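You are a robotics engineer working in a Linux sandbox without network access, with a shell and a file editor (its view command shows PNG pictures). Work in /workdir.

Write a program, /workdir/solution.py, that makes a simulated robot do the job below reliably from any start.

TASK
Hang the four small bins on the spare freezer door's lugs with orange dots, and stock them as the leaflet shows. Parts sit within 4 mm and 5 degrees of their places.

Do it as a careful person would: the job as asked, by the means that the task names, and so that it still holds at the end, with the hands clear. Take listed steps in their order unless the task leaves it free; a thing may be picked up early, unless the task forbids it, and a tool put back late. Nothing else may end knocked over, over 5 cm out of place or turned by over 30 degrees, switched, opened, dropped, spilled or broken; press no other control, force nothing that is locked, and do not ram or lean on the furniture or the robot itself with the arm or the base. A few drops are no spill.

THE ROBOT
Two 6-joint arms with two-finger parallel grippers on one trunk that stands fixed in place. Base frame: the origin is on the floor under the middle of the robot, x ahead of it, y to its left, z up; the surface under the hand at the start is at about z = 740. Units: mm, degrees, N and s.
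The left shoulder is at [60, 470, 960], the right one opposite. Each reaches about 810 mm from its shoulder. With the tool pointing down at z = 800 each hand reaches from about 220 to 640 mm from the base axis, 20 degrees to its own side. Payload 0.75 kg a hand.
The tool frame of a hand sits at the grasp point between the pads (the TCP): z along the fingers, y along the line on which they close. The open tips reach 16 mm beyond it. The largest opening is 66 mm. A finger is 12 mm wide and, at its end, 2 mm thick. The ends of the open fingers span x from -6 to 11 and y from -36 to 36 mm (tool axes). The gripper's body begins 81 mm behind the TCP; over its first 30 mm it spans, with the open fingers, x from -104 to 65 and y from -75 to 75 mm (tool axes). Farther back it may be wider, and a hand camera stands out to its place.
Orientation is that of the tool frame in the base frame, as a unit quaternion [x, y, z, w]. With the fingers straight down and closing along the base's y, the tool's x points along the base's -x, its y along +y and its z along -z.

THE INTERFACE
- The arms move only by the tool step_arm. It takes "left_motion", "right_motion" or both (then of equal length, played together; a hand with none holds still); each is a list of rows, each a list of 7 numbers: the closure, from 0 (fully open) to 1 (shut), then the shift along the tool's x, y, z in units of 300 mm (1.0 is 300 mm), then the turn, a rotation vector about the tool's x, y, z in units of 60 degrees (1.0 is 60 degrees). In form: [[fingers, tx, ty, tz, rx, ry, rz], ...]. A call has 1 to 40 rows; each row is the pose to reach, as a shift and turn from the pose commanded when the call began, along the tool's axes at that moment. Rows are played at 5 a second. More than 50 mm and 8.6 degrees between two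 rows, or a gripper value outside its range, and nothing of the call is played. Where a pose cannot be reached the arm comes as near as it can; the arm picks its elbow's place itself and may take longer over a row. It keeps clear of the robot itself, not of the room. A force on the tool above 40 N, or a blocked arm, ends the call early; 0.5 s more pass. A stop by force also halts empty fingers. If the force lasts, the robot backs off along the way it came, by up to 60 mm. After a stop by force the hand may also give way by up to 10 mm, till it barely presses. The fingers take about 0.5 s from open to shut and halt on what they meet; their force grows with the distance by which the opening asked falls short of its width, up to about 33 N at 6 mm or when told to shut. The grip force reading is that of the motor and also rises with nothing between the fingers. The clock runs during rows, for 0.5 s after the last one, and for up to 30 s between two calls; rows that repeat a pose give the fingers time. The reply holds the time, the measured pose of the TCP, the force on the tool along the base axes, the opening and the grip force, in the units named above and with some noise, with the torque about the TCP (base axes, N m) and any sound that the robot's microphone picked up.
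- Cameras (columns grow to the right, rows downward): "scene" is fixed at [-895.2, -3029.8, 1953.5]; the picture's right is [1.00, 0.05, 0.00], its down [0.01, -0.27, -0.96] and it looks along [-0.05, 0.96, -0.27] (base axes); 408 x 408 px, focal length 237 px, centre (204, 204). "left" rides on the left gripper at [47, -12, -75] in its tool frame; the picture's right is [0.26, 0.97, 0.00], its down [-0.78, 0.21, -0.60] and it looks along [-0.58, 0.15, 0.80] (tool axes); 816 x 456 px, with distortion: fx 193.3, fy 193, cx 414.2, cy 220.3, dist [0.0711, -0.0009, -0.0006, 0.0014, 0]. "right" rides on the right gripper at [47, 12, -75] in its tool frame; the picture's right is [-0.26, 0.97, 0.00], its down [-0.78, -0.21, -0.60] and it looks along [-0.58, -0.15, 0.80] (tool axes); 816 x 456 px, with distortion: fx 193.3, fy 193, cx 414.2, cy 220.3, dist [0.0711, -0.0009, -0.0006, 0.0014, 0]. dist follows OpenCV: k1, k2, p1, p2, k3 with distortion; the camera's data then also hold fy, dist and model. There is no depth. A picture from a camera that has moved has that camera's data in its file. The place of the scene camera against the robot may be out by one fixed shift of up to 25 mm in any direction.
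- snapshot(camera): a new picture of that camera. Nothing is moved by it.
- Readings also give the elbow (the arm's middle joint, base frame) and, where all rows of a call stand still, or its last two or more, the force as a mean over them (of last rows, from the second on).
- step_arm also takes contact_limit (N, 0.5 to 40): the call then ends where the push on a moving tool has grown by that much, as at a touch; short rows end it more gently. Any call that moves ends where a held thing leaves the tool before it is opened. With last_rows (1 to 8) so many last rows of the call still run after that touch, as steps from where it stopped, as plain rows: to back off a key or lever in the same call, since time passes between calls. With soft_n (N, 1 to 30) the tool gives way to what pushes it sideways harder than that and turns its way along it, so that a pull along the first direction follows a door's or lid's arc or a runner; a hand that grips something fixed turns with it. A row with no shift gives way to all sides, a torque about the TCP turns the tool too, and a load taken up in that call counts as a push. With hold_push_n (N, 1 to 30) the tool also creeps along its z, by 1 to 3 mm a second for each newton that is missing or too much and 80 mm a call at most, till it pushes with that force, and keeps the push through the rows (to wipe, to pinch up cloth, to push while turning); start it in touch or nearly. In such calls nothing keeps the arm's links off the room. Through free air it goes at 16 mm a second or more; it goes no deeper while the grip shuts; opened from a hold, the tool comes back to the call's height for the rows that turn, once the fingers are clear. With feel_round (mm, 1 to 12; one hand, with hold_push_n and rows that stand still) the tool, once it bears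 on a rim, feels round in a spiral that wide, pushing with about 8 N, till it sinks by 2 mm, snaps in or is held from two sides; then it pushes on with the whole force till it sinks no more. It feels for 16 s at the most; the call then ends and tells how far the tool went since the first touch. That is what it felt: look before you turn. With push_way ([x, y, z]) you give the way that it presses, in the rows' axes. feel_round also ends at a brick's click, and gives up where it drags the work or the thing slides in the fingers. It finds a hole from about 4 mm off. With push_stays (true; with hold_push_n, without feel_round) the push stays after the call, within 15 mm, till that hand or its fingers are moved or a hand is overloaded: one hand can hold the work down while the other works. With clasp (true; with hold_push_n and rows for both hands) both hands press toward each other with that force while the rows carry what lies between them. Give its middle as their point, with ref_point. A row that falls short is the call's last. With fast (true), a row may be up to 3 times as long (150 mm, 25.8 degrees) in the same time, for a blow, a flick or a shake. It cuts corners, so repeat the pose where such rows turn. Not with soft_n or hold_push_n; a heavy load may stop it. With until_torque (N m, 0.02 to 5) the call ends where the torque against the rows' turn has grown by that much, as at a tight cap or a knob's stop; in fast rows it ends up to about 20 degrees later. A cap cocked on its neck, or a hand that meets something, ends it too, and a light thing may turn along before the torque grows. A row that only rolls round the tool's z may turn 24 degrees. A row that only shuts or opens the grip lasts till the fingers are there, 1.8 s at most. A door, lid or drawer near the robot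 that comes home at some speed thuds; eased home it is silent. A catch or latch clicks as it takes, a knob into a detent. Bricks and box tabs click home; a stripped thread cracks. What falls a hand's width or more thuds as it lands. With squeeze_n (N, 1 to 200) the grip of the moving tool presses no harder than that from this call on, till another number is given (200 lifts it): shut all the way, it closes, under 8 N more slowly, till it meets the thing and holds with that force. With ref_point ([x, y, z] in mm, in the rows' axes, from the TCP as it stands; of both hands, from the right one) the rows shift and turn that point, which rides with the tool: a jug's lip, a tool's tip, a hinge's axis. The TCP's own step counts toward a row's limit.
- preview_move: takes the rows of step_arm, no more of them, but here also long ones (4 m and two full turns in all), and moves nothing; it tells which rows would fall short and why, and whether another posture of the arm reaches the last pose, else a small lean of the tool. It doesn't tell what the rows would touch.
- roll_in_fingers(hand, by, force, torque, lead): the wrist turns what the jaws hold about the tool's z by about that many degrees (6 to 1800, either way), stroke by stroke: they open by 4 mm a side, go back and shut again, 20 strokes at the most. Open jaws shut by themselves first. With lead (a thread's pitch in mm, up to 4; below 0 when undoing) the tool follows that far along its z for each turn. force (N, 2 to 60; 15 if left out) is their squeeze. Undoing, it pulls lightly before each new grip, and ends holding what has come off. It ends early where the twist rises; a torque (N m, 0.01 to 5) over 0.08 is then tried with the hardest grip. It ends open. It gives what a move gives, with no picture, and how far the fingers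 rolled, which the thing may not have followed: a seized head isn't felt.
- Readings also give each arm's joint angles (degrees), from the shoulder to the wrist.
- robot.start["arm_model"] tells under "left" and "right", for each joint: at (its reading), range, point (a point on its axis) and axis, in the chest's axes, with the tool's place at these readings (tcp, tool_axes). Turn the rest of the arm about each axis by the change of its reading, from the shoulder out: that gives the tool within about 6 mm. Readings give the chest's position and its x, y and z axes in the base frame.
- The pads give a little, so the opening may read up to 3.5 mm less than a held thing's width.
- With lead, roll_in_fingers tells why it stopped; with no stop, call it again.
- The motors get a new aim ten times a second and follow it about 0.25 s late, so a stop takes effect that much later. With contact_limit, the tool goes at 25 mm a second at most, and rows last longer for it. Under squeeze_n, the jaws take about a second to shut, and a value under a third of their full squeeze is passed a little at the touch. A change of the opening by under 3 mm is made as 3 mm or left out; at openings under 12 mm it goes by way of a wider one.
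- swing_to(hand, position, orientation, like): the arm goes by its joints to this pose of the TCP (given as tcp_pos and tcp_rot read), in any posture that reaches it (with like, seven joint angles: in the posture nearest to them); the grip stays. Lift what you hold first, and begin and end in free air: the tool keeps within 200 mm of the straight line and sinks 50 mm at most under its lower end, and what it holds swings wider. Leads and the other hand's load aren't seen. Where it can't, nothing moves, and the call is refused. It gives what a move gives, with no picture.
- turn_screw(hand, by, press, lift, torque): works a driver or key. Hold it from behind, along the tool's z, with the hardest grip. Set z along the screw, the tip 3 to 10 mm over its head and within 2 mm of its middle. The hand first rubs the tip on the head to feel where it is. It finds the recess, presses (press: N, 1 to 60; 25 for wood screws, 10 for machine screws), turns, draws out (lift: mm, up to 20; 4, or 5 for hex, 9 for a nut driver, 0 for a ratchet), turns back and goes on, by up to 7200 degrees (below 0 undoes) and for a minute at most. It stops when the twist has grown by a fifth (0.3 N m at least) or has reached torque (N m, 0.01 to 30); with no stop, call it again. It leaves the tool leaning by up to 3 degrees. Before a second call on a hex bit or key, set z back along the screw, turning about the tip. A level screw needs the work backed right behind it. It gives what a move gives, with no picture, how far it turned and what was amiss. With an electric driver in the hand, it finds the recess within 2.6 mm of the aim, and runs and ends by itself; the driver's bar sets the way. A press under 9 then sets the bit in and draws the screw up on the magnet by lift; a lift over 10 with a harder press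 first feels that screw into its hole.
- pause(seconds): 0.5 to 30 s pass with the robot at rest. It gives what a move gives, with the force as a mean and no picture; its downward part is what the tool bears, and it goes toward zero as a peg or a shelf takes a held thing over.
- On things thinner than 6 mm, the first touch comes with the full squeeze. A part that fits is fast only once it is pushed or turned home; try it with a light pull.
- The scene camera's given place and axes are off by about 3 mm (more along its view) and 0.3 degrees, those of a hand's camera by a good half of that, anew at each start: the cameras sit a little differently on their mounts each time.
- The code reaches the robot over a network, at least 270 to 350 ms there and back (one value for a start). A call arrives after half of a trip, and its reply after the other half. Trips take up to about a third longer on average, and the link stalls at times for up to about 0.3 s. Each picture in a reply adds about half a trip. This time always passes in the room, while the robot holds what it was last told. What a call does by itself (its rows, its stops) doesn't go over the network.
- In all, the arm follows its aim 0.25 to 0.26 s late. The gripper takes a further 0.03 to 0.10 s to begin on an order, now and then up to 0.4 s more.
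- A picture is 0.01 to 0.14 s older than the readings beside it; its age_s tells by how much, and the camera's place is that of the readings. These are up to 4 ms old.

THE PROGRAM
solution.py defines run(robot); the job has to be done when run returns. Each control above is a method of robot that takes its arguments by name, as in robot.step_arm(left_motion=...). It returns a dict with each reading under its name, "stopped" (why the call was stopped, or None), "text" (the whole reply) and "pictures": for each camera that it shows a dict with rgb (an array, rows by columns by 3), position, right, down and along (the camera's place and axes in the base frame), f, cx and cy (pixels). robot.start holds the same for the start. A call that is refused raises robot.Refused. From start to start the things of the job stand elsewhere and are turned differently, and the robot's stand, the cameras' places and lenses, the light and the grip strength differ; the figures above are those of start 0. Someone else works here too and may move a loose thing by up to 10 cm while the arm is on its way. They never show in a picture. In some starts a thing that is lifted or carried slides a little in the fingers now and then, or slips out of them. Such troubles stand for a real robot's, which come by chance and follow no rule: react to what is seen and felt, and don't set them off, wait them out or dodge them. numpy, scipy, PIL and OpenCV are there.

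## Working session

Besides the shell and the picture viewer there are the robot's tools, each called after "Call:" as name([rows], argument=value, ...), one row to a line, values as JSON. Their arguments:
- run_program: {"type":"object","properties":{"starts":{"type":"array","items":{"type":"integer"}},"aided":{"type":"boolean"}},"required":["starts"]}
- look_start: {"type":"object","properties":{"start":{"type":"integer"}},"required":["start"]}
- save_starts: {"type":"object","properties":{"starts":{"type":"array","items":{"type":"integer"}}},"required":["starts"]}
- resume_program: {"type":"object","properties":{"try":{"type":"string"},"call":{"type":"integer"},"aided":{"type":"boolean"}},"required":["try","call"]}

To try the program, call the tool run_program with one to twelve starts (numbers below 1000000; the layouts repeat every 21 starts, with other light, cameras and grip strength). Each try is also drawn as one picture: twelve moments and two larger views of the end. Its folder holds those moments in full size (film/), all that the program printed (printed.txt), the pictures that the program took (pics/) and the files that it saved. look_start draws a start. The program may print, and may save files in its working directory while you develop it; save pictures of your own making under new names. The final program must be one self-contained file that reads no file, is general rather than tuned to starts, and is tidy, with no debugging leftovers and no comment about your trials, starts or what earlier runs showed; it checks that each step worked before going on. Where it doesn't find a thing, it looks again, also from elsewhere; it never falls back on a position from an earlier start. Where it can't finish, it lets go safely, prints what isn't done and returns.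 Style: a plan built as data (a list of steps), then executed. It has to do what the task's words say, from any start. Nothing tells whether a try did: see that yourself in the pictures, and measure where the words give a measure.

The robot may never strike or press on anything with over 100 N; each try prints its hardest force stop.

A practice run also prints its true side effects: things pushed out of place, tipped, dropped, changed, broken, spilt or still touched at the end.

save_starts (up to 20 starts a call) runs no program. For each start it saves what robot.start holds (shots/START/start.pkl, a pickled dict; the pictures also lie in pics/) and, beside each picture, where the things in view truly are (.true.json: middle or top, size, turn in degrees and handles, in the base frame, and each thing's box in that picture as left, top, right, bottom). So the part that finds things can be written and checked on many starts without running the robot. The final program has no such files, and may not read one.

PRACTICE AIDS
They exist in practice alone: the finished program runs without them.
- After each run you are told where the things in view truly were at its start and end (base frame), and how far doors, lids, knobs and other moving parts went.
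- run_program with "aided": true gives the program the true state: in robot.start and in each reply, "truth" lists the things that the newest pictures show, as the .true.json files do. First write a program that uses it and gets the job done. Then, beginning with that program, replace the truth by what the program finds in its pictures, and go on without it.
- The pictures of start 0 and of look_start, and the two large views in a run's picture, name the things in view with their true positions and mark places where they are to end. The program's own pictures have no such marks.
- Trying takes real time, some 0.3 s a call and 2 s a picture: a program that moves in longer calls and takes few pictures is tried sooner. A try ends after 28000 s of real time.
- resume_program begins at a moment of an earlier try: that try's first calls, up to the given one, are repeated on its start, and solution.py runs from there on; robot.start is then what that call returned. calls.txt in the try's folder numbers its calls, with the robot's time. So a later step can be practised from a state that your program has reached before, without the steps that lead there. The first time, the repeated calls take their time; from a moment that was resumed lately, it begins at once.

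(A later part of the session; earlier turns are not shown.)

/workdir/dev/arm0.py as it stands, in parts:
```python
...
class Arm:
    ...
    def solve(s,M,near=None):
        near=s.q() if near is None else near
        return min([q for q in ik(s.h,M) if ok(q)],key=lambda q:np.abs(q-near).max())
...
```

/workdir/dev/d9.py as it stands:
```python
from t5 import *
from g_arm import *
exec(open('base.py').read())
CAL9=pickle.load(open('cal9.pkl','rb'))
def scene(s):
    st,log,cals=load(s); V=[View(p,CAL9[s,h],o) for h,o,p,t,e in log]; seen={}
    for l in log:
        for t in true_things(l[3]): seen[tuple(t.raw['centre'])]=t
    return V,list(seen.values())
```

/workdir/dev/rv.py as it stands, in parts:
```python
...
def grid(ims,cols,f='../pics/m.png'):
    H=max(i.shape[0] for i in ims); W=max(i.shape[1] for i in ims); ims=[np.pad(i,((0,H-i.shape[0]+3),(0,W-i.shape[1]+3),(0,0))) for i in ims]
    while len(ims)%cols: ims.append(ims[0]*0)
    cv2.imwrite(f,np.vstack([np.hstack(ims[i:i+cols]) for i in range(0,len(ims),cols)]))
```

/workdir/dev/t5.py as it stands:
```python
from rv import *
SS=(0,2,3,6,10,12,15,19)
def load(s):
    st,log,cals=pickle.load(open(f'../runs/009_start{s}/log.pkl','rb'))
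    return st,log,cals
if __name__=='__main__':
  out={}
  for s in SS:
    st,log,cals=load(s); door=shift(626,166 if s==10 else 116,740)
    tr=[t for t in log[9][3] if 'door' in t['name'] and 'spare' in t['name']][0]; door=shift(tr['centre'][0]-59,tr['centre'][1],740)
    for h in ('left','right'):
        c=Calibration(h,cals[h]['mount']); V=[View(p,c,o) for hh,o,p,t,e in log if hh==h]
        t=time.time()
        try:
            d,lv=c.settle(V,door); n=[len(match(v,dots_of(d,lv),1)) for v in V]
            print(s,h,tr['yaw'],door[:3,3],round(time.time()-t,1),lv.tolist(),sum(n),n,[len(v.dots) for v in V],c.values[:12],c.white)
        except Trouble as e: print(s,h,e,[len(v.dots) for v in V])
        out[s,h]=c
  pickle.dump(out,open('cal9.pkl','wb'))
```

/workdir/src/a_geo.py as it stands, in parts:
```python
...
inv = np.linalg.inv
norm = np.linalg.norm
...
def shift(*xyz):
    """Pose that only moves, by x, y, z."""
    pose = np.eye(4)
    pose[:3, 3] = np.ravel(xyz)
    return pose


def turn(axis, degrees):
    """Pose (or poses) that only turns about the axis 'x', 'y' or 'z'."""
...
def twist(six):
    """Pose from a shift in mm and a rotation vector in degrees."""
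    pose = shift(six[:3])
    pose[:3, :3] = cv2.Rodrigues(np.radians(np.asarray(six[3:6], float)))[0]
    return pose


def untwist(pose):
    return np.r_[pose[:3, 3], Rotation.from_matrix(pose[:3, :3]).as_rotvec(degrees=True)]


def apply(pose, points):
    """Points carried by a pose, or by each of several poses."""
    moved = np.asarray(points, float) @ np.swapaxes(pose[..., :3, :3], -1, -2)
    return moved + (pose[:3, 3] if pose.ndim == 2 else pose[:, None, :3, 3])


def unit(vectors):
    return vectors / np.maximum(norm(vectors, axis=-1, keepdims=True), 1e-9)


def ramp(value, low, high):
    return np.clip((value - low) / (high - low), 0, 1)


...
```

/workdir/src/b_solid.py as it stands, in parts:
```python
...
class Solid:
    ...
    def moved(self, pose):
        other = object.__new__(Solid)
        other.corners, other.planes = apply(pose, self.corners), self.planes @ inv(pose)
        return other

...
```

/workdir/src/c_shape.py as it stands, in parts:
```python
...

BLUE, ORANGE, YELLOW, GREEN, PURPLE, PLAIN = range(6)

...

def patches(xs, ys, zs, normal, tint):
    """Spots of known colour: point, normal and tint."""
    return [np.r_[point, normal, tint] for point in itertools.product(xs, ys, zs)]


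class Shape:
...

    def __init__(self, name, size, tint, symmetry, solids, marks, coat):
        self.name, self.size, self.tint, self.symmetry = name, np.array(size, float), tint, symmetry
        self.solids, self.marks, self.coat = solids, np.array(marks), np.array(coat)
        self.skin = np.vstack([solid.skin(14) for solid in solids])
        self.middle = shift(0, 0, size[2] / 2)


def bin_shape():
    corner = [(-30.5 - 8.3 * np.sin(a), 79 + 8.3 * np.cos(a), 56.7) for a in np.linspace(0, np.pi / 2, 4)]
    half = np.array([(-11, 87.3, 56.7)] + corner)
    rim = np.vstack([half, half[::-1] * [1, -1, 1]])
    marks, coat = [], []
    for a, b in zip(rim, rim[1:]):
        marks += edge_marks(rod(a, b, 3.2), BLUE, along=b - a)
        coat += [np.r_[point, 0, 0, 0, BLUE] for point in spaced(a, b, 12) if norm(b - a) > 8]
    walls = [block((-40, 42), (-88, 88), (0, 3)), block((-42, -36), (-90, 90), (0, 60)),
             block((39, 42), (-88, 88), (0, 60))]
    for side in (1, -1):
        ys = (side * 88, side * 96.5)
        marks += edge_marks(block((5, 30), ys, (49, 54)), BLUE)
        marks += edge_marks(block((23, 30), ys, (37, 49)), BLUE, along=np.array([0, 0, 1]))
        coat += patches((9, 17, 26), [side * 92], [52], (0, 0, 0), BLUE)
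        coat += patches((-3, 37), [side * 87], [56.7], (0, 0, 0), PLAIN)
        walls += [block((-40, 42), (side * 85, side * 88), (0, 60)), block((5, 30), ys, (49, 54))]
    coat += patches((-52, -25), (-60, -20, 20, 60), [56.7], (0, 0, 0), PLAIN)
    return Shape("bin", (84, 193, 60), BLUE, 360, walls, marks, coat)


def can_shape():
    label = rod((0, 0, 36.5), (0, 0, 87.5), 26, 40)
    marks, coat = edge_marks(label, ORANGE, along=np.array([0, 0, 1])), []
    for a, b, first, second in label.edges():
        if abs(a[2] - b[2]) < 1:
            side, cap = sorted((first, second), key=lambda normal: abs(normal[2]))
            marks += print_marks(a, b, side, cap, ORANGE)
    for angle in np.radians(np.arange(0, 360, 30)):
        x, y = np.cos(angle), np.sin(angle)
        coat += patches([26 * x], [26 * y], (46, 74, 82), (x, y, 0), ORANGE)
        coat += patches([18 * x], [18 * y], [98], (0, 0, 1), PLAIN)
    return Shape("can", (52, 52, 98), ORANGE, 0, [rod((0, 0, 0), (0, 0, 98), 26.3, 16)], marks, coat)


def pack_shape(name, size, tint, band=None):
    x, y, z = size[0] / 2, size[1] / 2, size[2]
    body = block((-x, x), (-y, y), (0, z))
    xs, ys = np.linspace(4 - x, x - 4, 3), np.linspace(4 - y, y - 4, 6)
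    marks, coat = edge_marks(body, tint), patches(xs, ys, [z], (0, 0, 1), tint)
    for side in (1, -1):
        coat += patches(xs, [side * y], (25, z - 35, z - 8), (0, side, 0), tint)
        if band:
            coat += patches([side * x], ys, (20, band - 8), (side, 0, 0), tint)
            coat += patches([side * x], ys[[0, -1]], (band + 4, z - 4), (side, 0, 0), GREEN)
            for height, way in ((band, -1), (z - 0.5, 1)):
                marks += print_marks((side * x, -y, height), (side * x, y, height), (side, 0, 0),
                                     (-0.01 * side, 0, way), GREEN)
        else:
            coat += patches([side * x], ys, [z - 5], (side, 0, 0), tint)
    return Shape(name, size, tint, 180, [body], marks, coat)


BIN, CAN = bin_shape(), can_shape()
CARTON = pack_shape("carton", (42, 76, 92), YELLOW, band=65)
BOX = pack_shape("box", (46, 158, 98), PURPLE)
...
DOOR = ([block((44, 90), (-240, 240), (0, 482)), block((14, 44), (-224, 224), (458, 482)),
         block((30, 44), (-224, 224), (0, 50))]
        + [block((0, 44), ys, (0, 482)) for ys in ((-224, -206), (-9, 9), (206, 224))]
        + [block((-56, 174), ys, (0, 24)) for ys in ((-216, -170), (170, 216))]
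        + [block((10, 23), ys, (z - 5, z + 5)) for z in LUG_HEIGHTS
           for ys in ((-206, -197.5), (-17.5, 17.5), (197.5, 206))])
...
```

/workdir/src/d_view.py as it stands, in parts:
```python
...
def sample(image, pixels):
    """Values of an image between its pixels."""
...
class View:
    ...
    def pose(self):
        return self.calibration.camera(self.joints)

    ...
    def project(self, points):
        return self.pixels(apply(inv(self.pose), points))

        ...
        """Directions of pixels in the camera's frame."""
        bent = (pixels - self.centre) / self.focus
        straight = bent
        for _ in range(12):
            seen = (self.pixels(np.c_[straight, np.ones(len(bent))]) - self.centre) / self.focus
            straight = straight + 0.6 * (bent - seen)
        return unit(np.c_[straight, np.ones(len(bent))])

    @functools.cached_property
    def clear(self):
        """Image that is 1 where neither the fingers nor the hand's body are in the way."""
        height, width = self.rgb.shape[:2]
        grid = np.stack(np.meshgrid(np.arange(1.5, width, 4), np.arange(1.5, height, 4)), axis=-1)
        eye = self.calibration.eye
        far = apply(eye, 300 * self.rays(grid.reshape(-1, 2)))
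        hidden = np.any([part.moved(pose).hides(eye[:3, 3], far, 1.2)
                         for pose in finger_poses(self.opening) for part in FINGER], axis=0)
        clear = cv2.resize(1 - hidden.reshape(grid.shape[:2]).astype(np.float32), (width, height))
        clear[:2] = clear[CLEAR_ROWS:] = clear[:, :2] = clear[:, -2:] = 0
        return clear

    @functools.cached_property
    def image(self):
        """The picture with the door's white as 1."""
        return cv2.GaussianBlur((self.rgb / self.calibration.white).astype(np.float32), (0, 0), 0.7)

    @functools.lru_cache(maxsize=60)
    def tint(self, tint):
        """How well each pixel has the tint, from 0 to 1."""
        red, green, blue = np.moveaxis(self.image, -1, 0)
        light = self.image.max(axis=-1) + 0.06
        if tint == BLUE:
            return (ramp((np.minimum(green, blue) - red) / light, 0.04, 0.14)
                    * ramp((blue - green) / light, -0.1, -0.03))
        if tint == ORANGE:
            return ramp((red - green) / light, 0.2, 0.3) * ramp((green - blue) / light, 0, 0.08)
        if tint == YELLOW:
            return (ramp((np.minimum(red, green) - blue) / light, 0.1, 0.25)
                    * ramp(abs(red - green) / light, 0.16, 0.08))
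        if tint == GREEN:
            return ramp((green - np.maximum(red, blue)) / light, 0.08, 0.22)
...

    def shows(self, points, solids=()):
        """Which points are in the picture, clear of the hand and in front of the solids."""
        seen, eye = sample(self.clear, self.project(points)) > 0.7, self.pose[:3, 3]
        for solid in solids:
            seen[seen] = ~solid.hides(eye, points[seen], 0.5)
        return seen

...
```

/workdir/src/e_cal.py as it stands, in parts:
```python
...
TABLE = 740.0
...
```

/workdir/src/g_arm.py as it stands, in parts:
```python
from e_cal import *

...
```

View /workdir/pics/m.png

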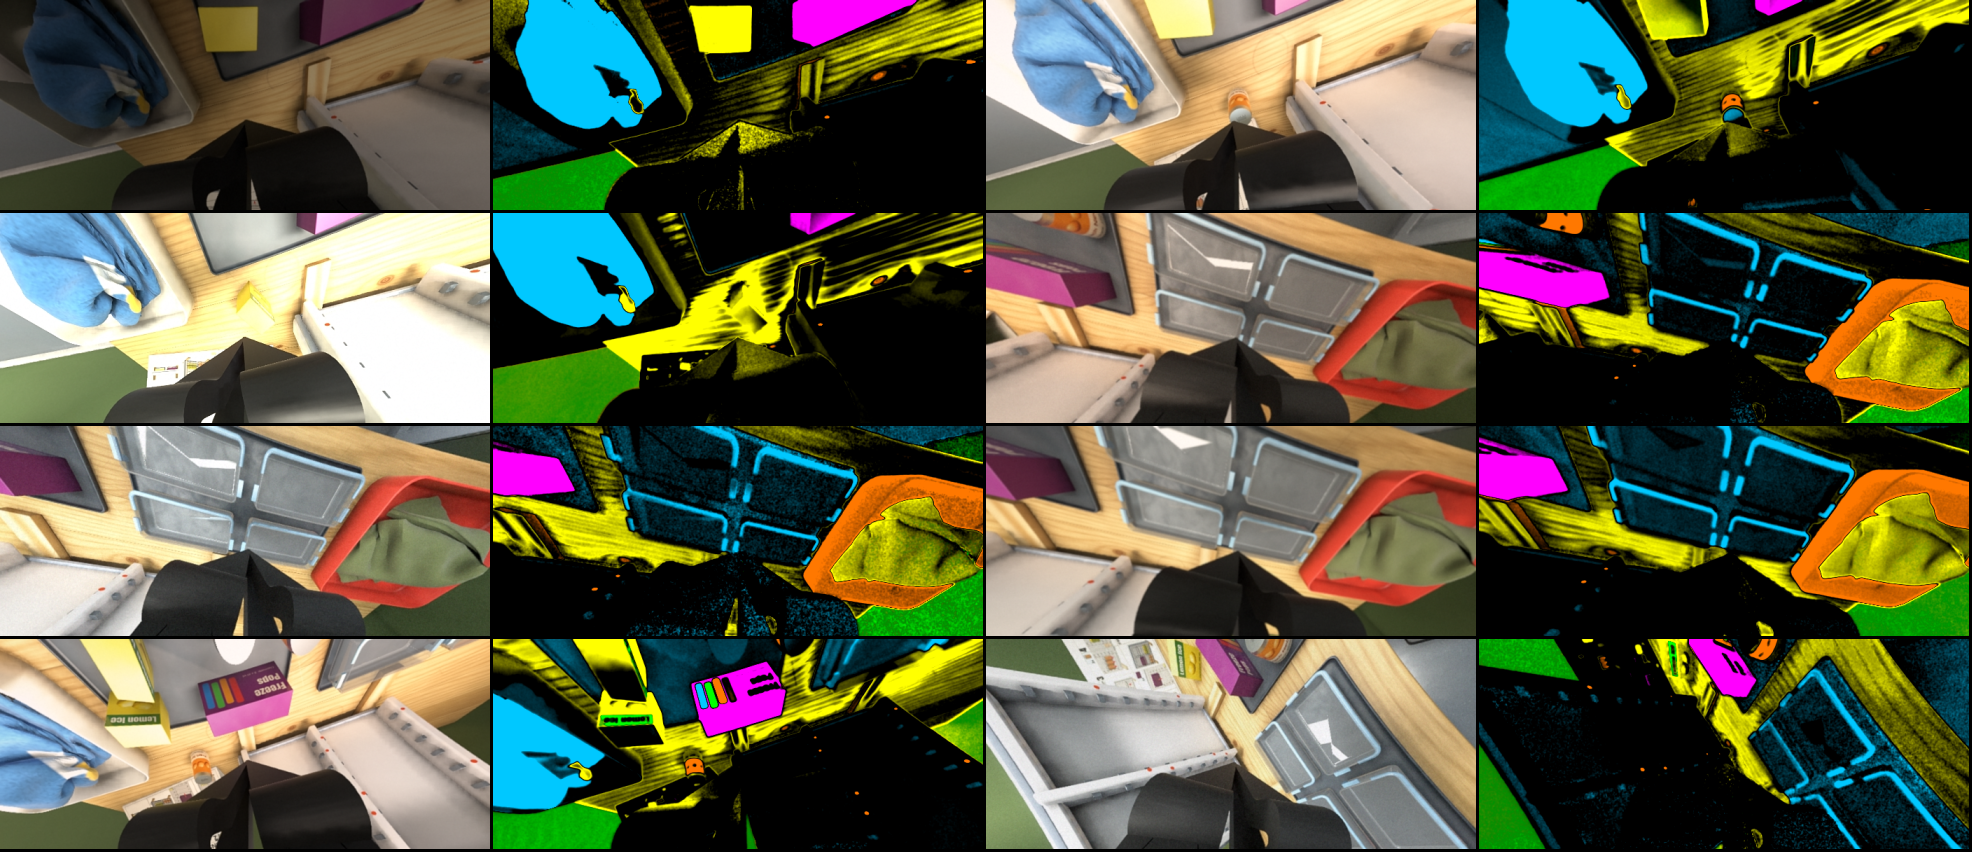

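```bash
cd /workdir/dev; cat > t9.py <<'E'
from d9 import *
for s in SS:
    V,T=scene(s); sol={id(t):t.solids for t in T}
    for h in ('left','right'):
        out={}
        for v in V:
            if v.calibration.hand!=h: continue
            eye=v.pose[:3,3]; oth=[x for t in T if t.shape is not BIN for x in t.solids]+[x.moved(shift(626,166 if s==10 else 116,740)) for x in DOOR[:6]]
            def add(k,P,solids):
                ok=v.shows(P,solids); out.setdefault(k,[]).append(sample(v.rgb,v.project(P[ok])).reshape(-1,3))
            for t in T:
                c=t.shape.coat; P=apply(t.pose,c[:,:3]); N=c[:,3:6]@t.pose[:3,:3].T; f=(N*unit(eye-P)).sum(1)>0.3
                so=[x for u in T if u is not t and u.shape is not BIN for x in u.solids]+oth[-6:]
                if t.shape is CARTON:
                    add('top',P[f&(c[:,5]>.5)],so); add('side',P[f&(c[:,5]<.5)&(c[:,6]==YELLOW)],so); add('green',P[f&(c[:,6]==GREEN)],so)
                if t.shape is CAN: add('or',P[f&(c[:,6]==ORANGE)],so)
                if t.shape is BIN: add('blue',P[c[:,6]==BLUE],so)
            add('wood',np.array([(x,y,740) for x in (575,590) for y in range(-330,-110,10)]+[(x,102 if s!=10 else 330,740) for x in range(360,560,10)],float),oth)
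        print(s,h[0],'w',CAL9[s,h].white.round().astype(int),*[f'{k} {np.median(np.vstack(x),0).astype(int) if sum(map(len,x)) else None}' for k,x in sorted(out.items())])
V,T=scene(19); grid([v.rgb[:330,:,::-1] for v in (V[10],V[11],V[12],V[13],V[15],V[17])],2)
E
python3 t9.py
```

```text
0 l w [201 187 174] blue [179 204 211] green [70 68 19] or [138  74  23] side [110  89  18] top [224 195  53] wood [221 176 113]
0 r w [120 110 101] blue [111 123 127] green [28 32  4] or [69 32  8] side [51 39  6] top [125 106  25] wood [129  99  60]
2 l w [192 177 162] blue [192 217 223] green [64 78 21] or [180  95  32] side [152 125  25] top [253 243 143] wood [224 173 108]
2 r w [175 168 156] blue [176 207 217] green [72 83 28] or [171  96  30] side [128 110  24] top [247 241 112] wood [198 160  98]
3 l w [183 169 163] blue [178 202 218] green [52 69 19] or [174  90  34] side [130 101  23] top [249 233 133] wood [215 167 111]
3 r w [172 170 172] blue [160 193 219] green [83 87 32] or [153  88  36] side [114  97  31] top [245 243 117] wood [183 154 105]
6 l w [192 182 177] blue [181 208 224] green [70 89 28] or [181  98  31] side [171 146  35] top [255 254 156] wood [225 181 119]
6 r w [154 150 145] blue [153 180 195] green [64 74 21] or [156  86  27] side [123 106  26] top [239 227 100] wood [178 143  91]
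10 l w [196 175 156] blue [173 190 194] green [69 83 23] or [166  84  28] side [169 135  25] top [252 236 114] wood [145 132 114]
10 r w [212 200 189] blue [211 243 251] green [51 74 21] or [154  86  32] side [143 122  29] top [253 244 101] wood [232 193 137]
12 l w [231 211 193] blue [238 247 247] green [ 85 113  41] or [230 126  40] side [196 164  43] top [255 254 224] wood [254 234 167]
12 r w [231 207 192] blue [248 253 252] green [ 81 101  41] or [216 118  41] side [171 145  42] top [255 250 195] wood [254 221 150]
15 l w [215 212 213] blue [204 239 253] green [65 72 19] or [162  95  34] side [145 132  35] top [255 253 110] wood [241 209 153]
15 r w [203 208 208] blue [202 241 253] green [47 71 20] or [152  91  35] side [118 109  31] top [238 230  83] wood [230 204 146]
19 l w [218 213 210] blue [183 217 233] green [ 83 112  40] or [159  91  32] side [210 176  40] top [243 242 154] wood [237 210 148]
19 r w [256 255 253] blue [250 255 255] green [142 168  68] or [215 126  49] side [253 235  61] top [255 255 166] wood [255 254 193]
```

View /workdir/pics/m.png

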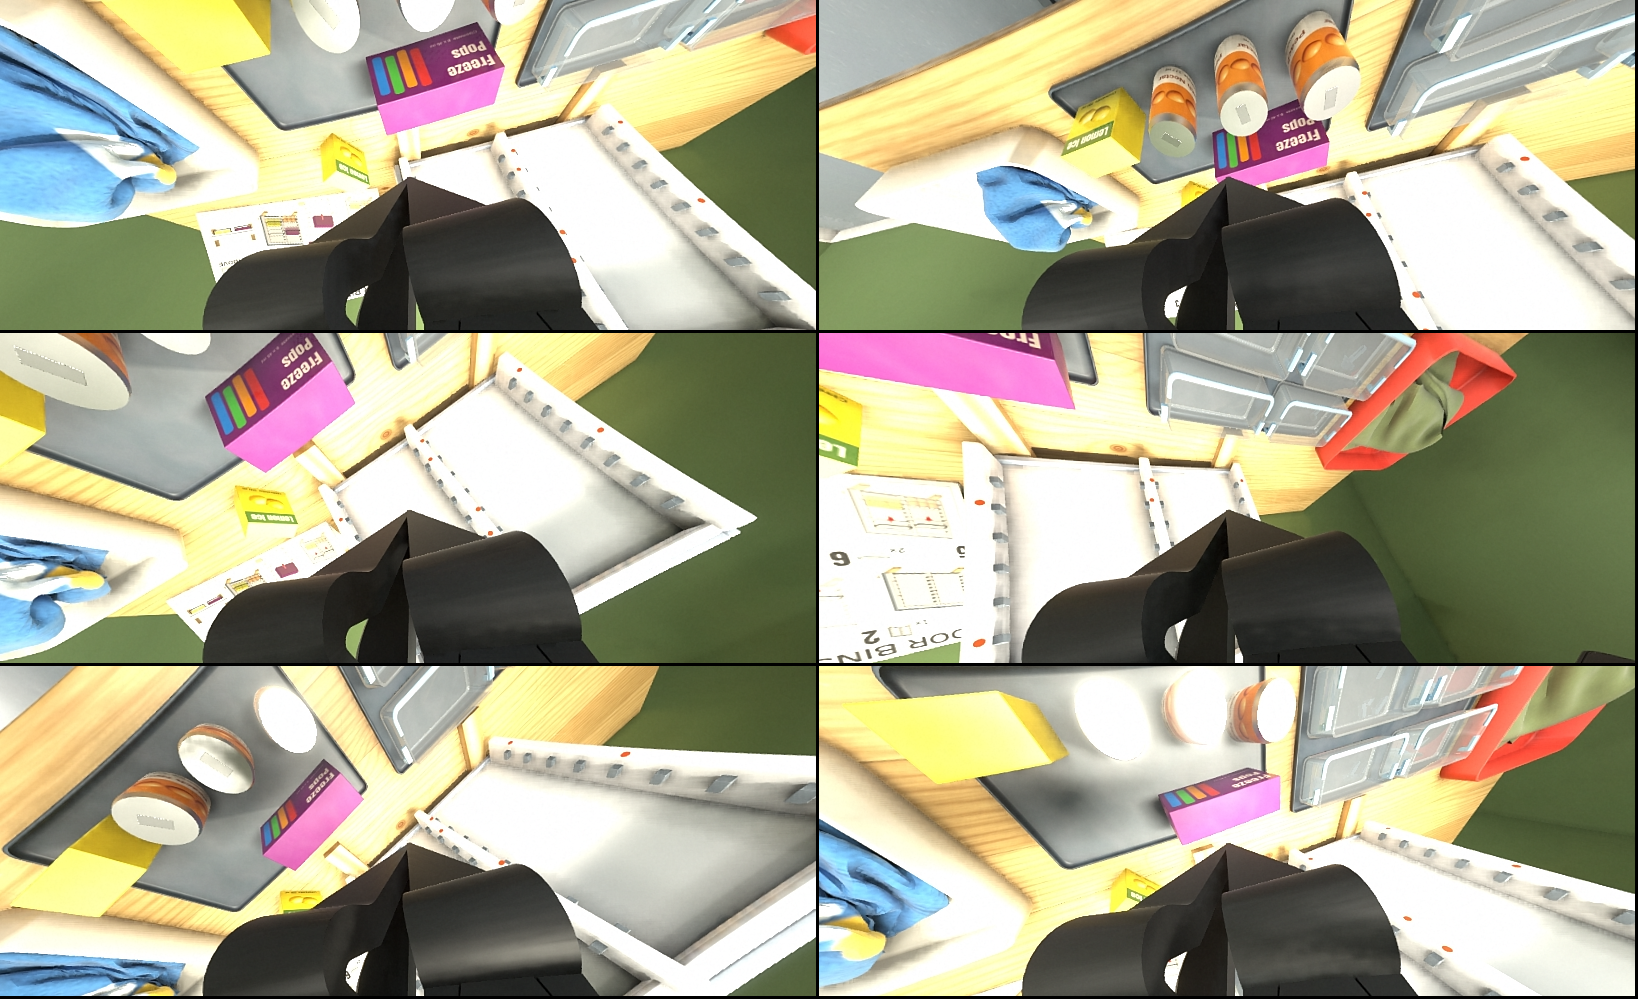

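```bash
cd /workdir; python3 - <<'E'
p='src/d_view.py'; t=open(p).read()
old=t[t.index("    @functools.lru_cache(maxsize=60)"):t.index("    def shows(")]
new='''    @functools.cached_property
    def tints(self):
        """How well each pixel has each tint, from 0 to 1. Glare may hide blue or yellow."""
        light = self.image.max(axis=-1) + 0.06
        red, green, blue = np.moveaxis(self.image, -1, 0) / light
        glare = np.moveaxis(ramp(cv2.GaussianBlur(self.rgb.astype(np.float32), (0, 0), 0.7), 240, 250), -1, 0)
        tints = {
            BLUE: np.maximum(ramp(np.minimum(green, blue) - red, 0.06, 0.13) * ramp(light, 0.2, 0.35)
                             * ramp(blue - green, -0.06, 0), 0.5 * glare[1] * glare[2]),
            ORANGE: ramp(red - green, 0.2, 0.3) * ramp(green - blue, 0.04, 0.12),
            YELLOW: np.maximum(ramp(2 * green - red - blue, 0.22, 0.4) * ramp(green - red, 0.12, 0.05),
                               0.5 * glare[0] * glare[1]),
            GREEN: ramp(green - red, 0, 0.12) * ramp(green - blue, 0.1, 0.2),
            PURPLE: ramp(np.minimum(red, blue) - green, 0.1, 0.22),
            GREY: ramp(abs(red - green) + abs(green - blue), 0.35, 0.2)}
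        return [tints[tint].astype(np.float32) for tint in sorted(tints)]

    def tint(self, tints, pixels):
        """How well the pixels have their tints, one tint for each along the first axis."""
        values = np.zeros(pixels.shape[:-1])
        for tint in np.unique(tints):
            values[tints == tint] = sample(self.tints[int(tint)], pixels[tints == tint])
        return values

'''
t=t.replace(old,new); open(p,'w').write(t)
p='src/c_shape.py'; t=open(p).read()
t=t.replace("BLUE, ORANGE, YELLOW, GREEN, PURPLE, PLAIN = range(6)","BLUE, ORANGE, YELLOW, GREEN, PURPLE, GREY = range(6)")
t=t.replace('''def patches(xs, ys, zs, normal, tint):
    """Spots of known colour: point, normal and tint."""
    return [np.r_[point, normal, tint] for point in itertools.product(xs, ys, zs)]''','''def patches(xs, ys, zs, normal, tint, sign=1):
    """Spots of known colour: point, normal, tint, and whether they have it (1) or lack it (-1)."""
    return [np.r_[point, normal, tint, sign] for point in itertools.product(xs, ys, zs)]''')
t=t.replace("np.r_[point, 0, 0, 0, BLUE]","np.r_[point, 0, 0, 0, BLUE, 1]")
t=t.replace("(0, 0, 0), PLAIN)","(0, 0, 0), BLUE, -1)").replace("(0, 0, 1), PLAIN)","(0, 0, 1), ORANGE, -1)")
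t=t.replace("def __init__(self, name, size, tint, symmetry, solids, marks, coat):","def __init__(self, name, size, tint, heart, symmetry, solids, marks, coat):")
t=t.replace("        self.skin = np.vstack([solid","        self.heart = heart    # a point that shows the tint from most sides\n        self.skin = np.vstack([solid")
t=t.replace('BLUE, 360,','BLUE, (-38.8, 0, 56.7), 360,').replace('ORANGE, 0, [rod','ORANGE, (0, 0, 62), 0, [rod').replace("size, tint, 180,","size, tint, (0, 0, 50), 180,")
open(p,'w').write(t)
E
cat > src/f_fit.py <<'E'
from e_cal import *

# ---------------------------------------------------------------- finding


def edges_near(shape, pose, pivot, view, solids, spread):
    """Compare a shape's outline with a picture.

    For each mark in view: how its pixel moves across the edge with the pose, how sure its place is,
    the offsets of the picture's edges near it, how likely each is the mark's, and the mark's weight.
    """
    marks = shape.marks
    sight = unit(apply(inv(pose), view.pose[:3, 3]) - marks[:, :3])
    first, second = (sight * marks[:, 6:9]).sum(axis=1), (sight * marks[:, 9:12]).sum(axis=1)
    printed = ~marks[:, 9:12].any(axis=1)
    crease = (np.minimum(first, second) > 0.15) & ((marks[:, 6:9] * marks[:, 9:12]).sum(axis=1) < 0.5)
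    shown = np.where(printed, first > 0.25, crease | ((first > 0) != (second > 0)))
    shown[shown] = view.shows(apply(pose, marks[shown, :3]), solids)
    marks, crease = marks[shown], crease[shown]

    points = apply(pose, marks[:, :3])
    pixels, ahead, outside = view.project(np.array(
        [points] + [apply(pose, marks[:, :3] + 0.5 * marks[:, way]) for way in (np.s_[3:6], np.s_[12:15])]))
    normals = unit(ahead - pixels) @ [[0, 1], [-1, 0]]
    normals *= np.sign((normals * (outside - pixels)).sum(axis=1, keepdims=True))
    nudges = np.array([pivot @ twist(0.1 * step) @ inv(pivot) for step in np.eye(6)])
    rates = 10 * ((view.project(apply(nudges, points)) - pixels) * normals).sum(axis=2).T
    blur = np.hypot(norm(rates * spread, axis=1), 0.6).clip(max=16)

    reach = int(2.5 * blur.max(initial=0)) + 4
    steps = np.arange(-reach, reach + 1.0)
    line = pixels[:, None] + steps[:, None] * normals[:, None]
    colours, tint = sample(view.image, line), view.tint(marks[:, 15], line)
    change = norm(colours[:, 2:] - colours[:, :-2], axis=2)
    before, peak, after = change[:, :-2], change[:, 1:-1], change[:, 2:]
    offsets = steps[2:-2] + 0.5 * (after - before) / np.maximum(2 * peak - before - after, 1e-6)
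    inner, outer = np.maximum(tint[:, :-4], tint[:, 1:-3]), tint[:, 4:]
    clear = sample(view.clear, line) > 0.7
    likely = (ramp(peak / (colours[:, 2:-2].max(axis=2) + 0.1), 0.025, 0.2) * np.sqrt(inner)
              * np.where(crease[:, None], outer, 1 - 0.75 * outer)
              * (peak > before) * (peak >= after) * clear[:, :-4] * clear[:, 4:])
    weights = (4 * norm(ahead - pixels, axis=1)).clip(max=1) * np.where(crease, 0.5, 1)
    return rates, blur, offsets.clip(-reach, reach), likely, weights


class Fit:
    """The pose at which a shape lies best on the edges in some pictures.

    The spread tells how far the first guess may be off, as shifts and turns in the pivot's frame.
    """

    def __init__(self, shape, guess, views, spread, solids=(), pivot=None):
        start = guess @ shape.middle if pivot is None else pivot
        spread, state, local = np.array(spread, float), np.zeros(6), inv(start) @ guess
        for scale in 1, 0.8, 0.6, 0.4, 0.25, 0.15, 0.08, 0.04, 0, 0:
            pivot = start @ twist(state)
            firmness, pull = np.diag(spread ** -2), -state / spread ** 2
            agreed = self.seen = 0.0
            for view in views:
                rates, blur, offsets, likely, weights = edges_near(
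                    shape, pivot @ local, pivot, view, solids, scale * spread)
                shares = likely * np.exp(-0.5 * (offsets / blur[:, None]) ** 2)
                total = shares.sum(axis=1)
                trust = 0.3 * weights / (total + 0.15) / blur ** 2
                firmness = firmness + rates.T @ (rates * (trust * total)[:, None])
                pull = pull + rates.T @ (trust * (shares * offsets).sum(axis=1))
                agreed += weights @ (likely * (abs(offsets) < 1.2)).sum(axis=1).clip(max=0.3) / 0.3
                self.seen += weights.sum()
            state = state + np.linalg.solve(firmness, pull)
        self.pose = start @ twist(state) @ local
        self.doubt = np.sqrt(np.diag(inv(firmness)))
        self.edges = agreed / (self.seen + 3)
        self.colour = support(shape, self.pose[None], views, solids)[0]


def support(shape, poses, views, solids=()):
    """For each pose, how well the pictures show the shape's colours there, up to 1."""
    coat = shape.coat
    points = apply(poses, coat[:, :3]).swapaxes(0, 1)
    normals = (coat[:, 3:6] @ poses[:, :3, :3].swapaxes(1, 2)).swapaxes(0, 1)
    sums, counts = np.zeros((2,) + points.shape[:2])
    for view in views:
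        facing = (normals * unit(view.pose[:3, 3] - points)).sum(axis=2)
        shown = view.shows(points, solids) * np.where(normals.any(axis=2), ramp(facing, 0.1, 0.5), 1)
        sums += shown * view.tint(coat[:, 6], view.project(points))
        counts += shown
    has, lacks = coat[:, 7] > 0, coat[:, 7] < 0
    return (sums[has].sum(axis=0) / (counts[has].sum(axis=0) + 2)
            - sums[lacks].sum(axis=0) / (counts[lacks].sum(axis=0) + 2))


def guesses(shape, views, xs, ys, count):
    """Poses between the bounds at which the shape, standing on the table, may be."""
    hearts = np.array(list(itertools.product(np.arange(*xs, 4), np.arange(*ys, 4), [TABLE + 3 + shape.heart[2]])))
    shown = np.array([view.shows(hearts) for view in views])
    tinted = np.array([sample(view.tints[shape.tint], view.project(hearts)) for view in views])
    votes = (tinted * shown).sum(axis=0) / (shown.sum(axis=0) + 0.5)
    hearts = hearts[np.argsort(-votes)[:min(900, (votes > 0.15).sum())]]
    if not len(hearts):
        return []
    turns = turn("z", np.arange(0, shape.symmetry or 1, 6 if shape is BIN else 15)) @ shift(-np.array(shape.heart))
    poses = (np.array([shift(heart) for heart in hearts])[:, None] @ turns).reshape(-1, 4, 4)
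    values = np.concatenate([support(shape, part, views) for part in np.array_split(poses, len(poses) // 2000 + 1)])
    found = []
    while len(found) < count and values.max() > 0.2:
        found.append(poses[values.argmax()])
        values[norm(poses[:, :3, 3] - found[-1][:3, 3], axis=1) < 25] = 0
    return found
E
cd dev; sed -i 's/^from e_cal import \*/from f_fit import */' ../src/g_arm.py; cat > t10.py <<'E'
from d9 import *
def draw(v,shape,pose,im=None,k=2,col=(0,255,0)):
    if im is None: im=cv2.resize(np.clip(v.rgb*(200/v.calibration.white.mean()),0,255).astype(np.uint8)[...,::-1],None,fx=k,fy=k,interpolation=cv2.INTER_CUBIC)
    m=shape.marks; sight=unit(apply(inv(pose),v.pose[:3,3])-m[:,:3]); a,b=(sight*m[:,6:9]).sum(1),(sight*m[:,9:12]).sum(1)
    ok=((a>0)!=(b>0))|((a>0)&(b>0)&((m[:,6:9]*m[:,9:12]).sum(1)<.5))
    for p in v.project(apply(pose,m[ok,:3])): cv2.circle(im,tuple((((p+.5)*k-.5)*16).round().astype(int)),12,col,-1,cv2.LINE_AA,4)
    return im
def perr(shape,true,pose):
    e=untwist(inv(true@shape.middle)@pose@shape.middle); e[:3]=true[:3,:3]@e[:3]
    e[5]=0 if not shape.symmetry else (e[5]+shape.symmetry/2)%shape.symmetry-shape.symmetry/2
    return e
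if __name__=='__main__':
  rng=np.random.default_rng(0); E={}
  for s in SS:
    V,T=scene(s); D=[x.moved(shift(626,166 if s==10 else 116,740)) for x in DOOR[:6]]
    for t in T:
        so=[x for u in T if u is not t and u.shape is not BIN for x in u.solids]+D
        vs=V[:10] if t.shape is BIN else V[10:]
        t0=time.time(); f=Fit(t.shape,t.pose@twist(rng.normal(0,1,6)*[3,3,1.5,0,0,3]),vs,[4,4,2,.01,.01,4],so)
        e=perr(t.shape,t.pose,f.pose); E.setdefault(t.shape.name,[]).append(np.r_[e[[0,1,2,5]],f.edges*10,f.colour*10,f.seen,time.time()-t0])
  for k,x in E.items(): print(k,'mean',np.mean(x,0),'sd',np.std(x,0),'min',np.min(x,0),'max',np.max(x,0),sep='\n  ')
E
python3 t10.py
```

```text
bin
  mean
  [  0.3   0.    0.4  -0.    8.3   8.7 923.1   0.3]
  sd
  [  0.4   0.2   0.4   0.2   0.2   1.1 163.8   0.2]
  min
  [ -0.4  -0.3  -0.7  -0.5   7.6   5.2 668.4   0.1]
  max
  [   1.3    0.3    0.9    0.2    8.8    9.7 1205.7    0.8]
can
  mean
  [  0.1  -0.   -0.1   0.    7.2   8.7 163.7   0.3]
  sd
  [ 0.6  0.4  0.4  0.   0.7  0.5 48.8  0.2]
  min
  [ -0.7  -0.8  -1.1   0.    5.8   7.8 113.4   0.1]
  max
  [  1.9   0.7   0.6   0.    8.9   9.4 328.4   0.7]
carton
  mean
  [  0.4  -0.2  -1.1   0.2   8.5   8.8 794.5   0.2]
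  sd
  [  0.4   0.2   0.4   0.3   0.5   1.2 136.1   0. ]
  min
  [ -0.2  -0.5  -2.3  -0.1   7.2   5.8 582.6   0.1]
  max
  [   1.     0.1   -0.5    0.8    9.3    9.8 1022.8    0.2]
box
  mean
  [   0.4    0.    -1.4   -0.1    8.8    9.6 1239.4    0.2]
  sd
  [ 0.3  0.3  0.2  0.2  0.1  0.1 52.3  0. ]
  min
  [  -0.    -0.4   -1.7   -0.3    8.6    9.3 1181.2    0.2]
  max
  [   0.9    0.4   -1.2    0.3    9.     9.7 1356.9    0.2]
```

```bash
cd /workdir/dev; cat > t11.py <<'E'
from t10 import *
import copy
# per-group residuals: shift a group of marks alone
def group(shape,sel,tag,spread):
    sh=copy.copy(shape); sh.marks=shape.marks[sel]; out=[]
    for s,(V,T) in SC.items():
        D=[x.moved(shift(626,166 if s==10 else 116,740)) for x in DOOR[:6]]
        for t in T:
            if t.shape is not shape: continue
            so=[x for u in T if u is not t and u.shape is not BIN for x in u.solids]+D
            f=Fit(sh,t.pose,V,spread,so); e=untwist(inv(t.pose)@f.pose)[:3]; e[f.doubt[:3]>.6]=np.nan; out.append(e)
    print(shape.name,tag,np.nanmedian(out,0),np.nanstd(out,0))
SC={s:scene(s) for s in (0,2,3,6,15)}
import warnings; warnings.simplefilter('ignore')
for sh in (CARTON,BOX):
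    m=sh.marks; x,y,z=sh.size/[2,2,1]; pr=~m[:,9:12].any(1); e=.001
    for side in (1,-1):
        group(sh,~pr&(m[:,2]>z-.1)&(side*m[:,0]>x-.1),f'top x{side}',[2,e,2,e,e,e])
        group(sh,~pr&(m[:,2]>z-.1)&(side*m[:,1]>y-.1),f'top y{side}',[e,2,2,e,e,e])
        group(sh,~pr&(abs(m[:,5])>.9)&(side*m[:,1]>0)&(m[:,0]<0),f'vert {side}',[2,2,e,e,e,e])
    group(sh,~pr&(m[:,2]<.1),'bottom',[e,e,2,e,e,e])
m=CARTON.marks; pr=~m[:,9:12].any(1)
group(CARTON,pr&(m[:,2]<70),'band low',[e,e,2,e,e,e]); group(CARTON,pr&(m[:,2]>70),'band top',[e,e,2,e,e,e])
m=CAN.marks; pr=~m[:,9:12].any(1)
group(CAN,pr&(m[:,2]<70),'label low',[e,e,2,e,e,e]); group(CAN,pr&(m[:,2]>70),'label top',[e,e,2,e,e,e])
ims=[]
for s,k in ((3,11),(3,12),(15,15),(15,17)):
    V,T=SC[s]; v=V[k]; im=None
    for t in T:
        if t.shape is BIN: continue
        im=draw(v,t.shape,t.pose,im,3)
        if t.shape is CAN:
            a=np.radians(np.arange(0,360,10))
            for p in v.project(apply(t.pose,np.c_[26*np.cos(a),26*np.sin(a),98+0*a])): cv2.circle(im,tuple((((p+.5)*3-.5)*16).round().astype(int)),14,(0,0,255),-1,cv2.LINE_AA,4)
    c=v.project(np.array([400,-40,820.])); x=int(np.clip(c[0]*3-400,0,1600)); ims.append(im[:520,x:x+800])
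grid(ims,2)
E
python3 t11.py
```

```text
carton top x1 [-0.   0.  -0.8] [0.3 0.  0.6]
carton top y1 [-0.  -0.3 -1. ] [0.  0.2 0.4]
carton vert 1 [ 0.4 -0.5  0. ] [0.3 0.5 0. ]
carton top x-1 [ 0.4  0.  -0.6] [0.4 0.  0.6]
carton top y-1 [ 0.   0.3 -0.6] [0.  0.2 0.3]
carton vert -1 [ 0.5  0.4 -0. ] [0.4 0.6 0. ]
carton bottom [ 0.  -0.   1.8] [0.  0.  0.4]
box top x1 [-0.4  0.  -0.8] [0.2 0.  0.3]
box top y1 [-0.  -0.3 -0.8] [0.  0.2 0.1]
box vert 1 [ 0.1 -0.6 -0. ] [0.3 0.2 0. ]
box top x-1 [ 0.3  0.  -1.2] [0.2 0.  0.2]
box top y-1 [-0.   0.3 -0.6] [0.  0.3 0.1]
box vert -1 [0.8 0.2 0. ] [0.5 0.3 0. ]
box bottom [0. 0. 1.] [0.  0.  0.3]
carton band low [-0.   0.  -0.8] [0.  0.  0.5]
carton band top [-0.   0.  -0.4] [0.  0.  0.6]
can label low [0.  0.  0.6] [0.  0.  0.4]
can label top [-0.   0.  -0.3] [0.  0.  0.3]
```

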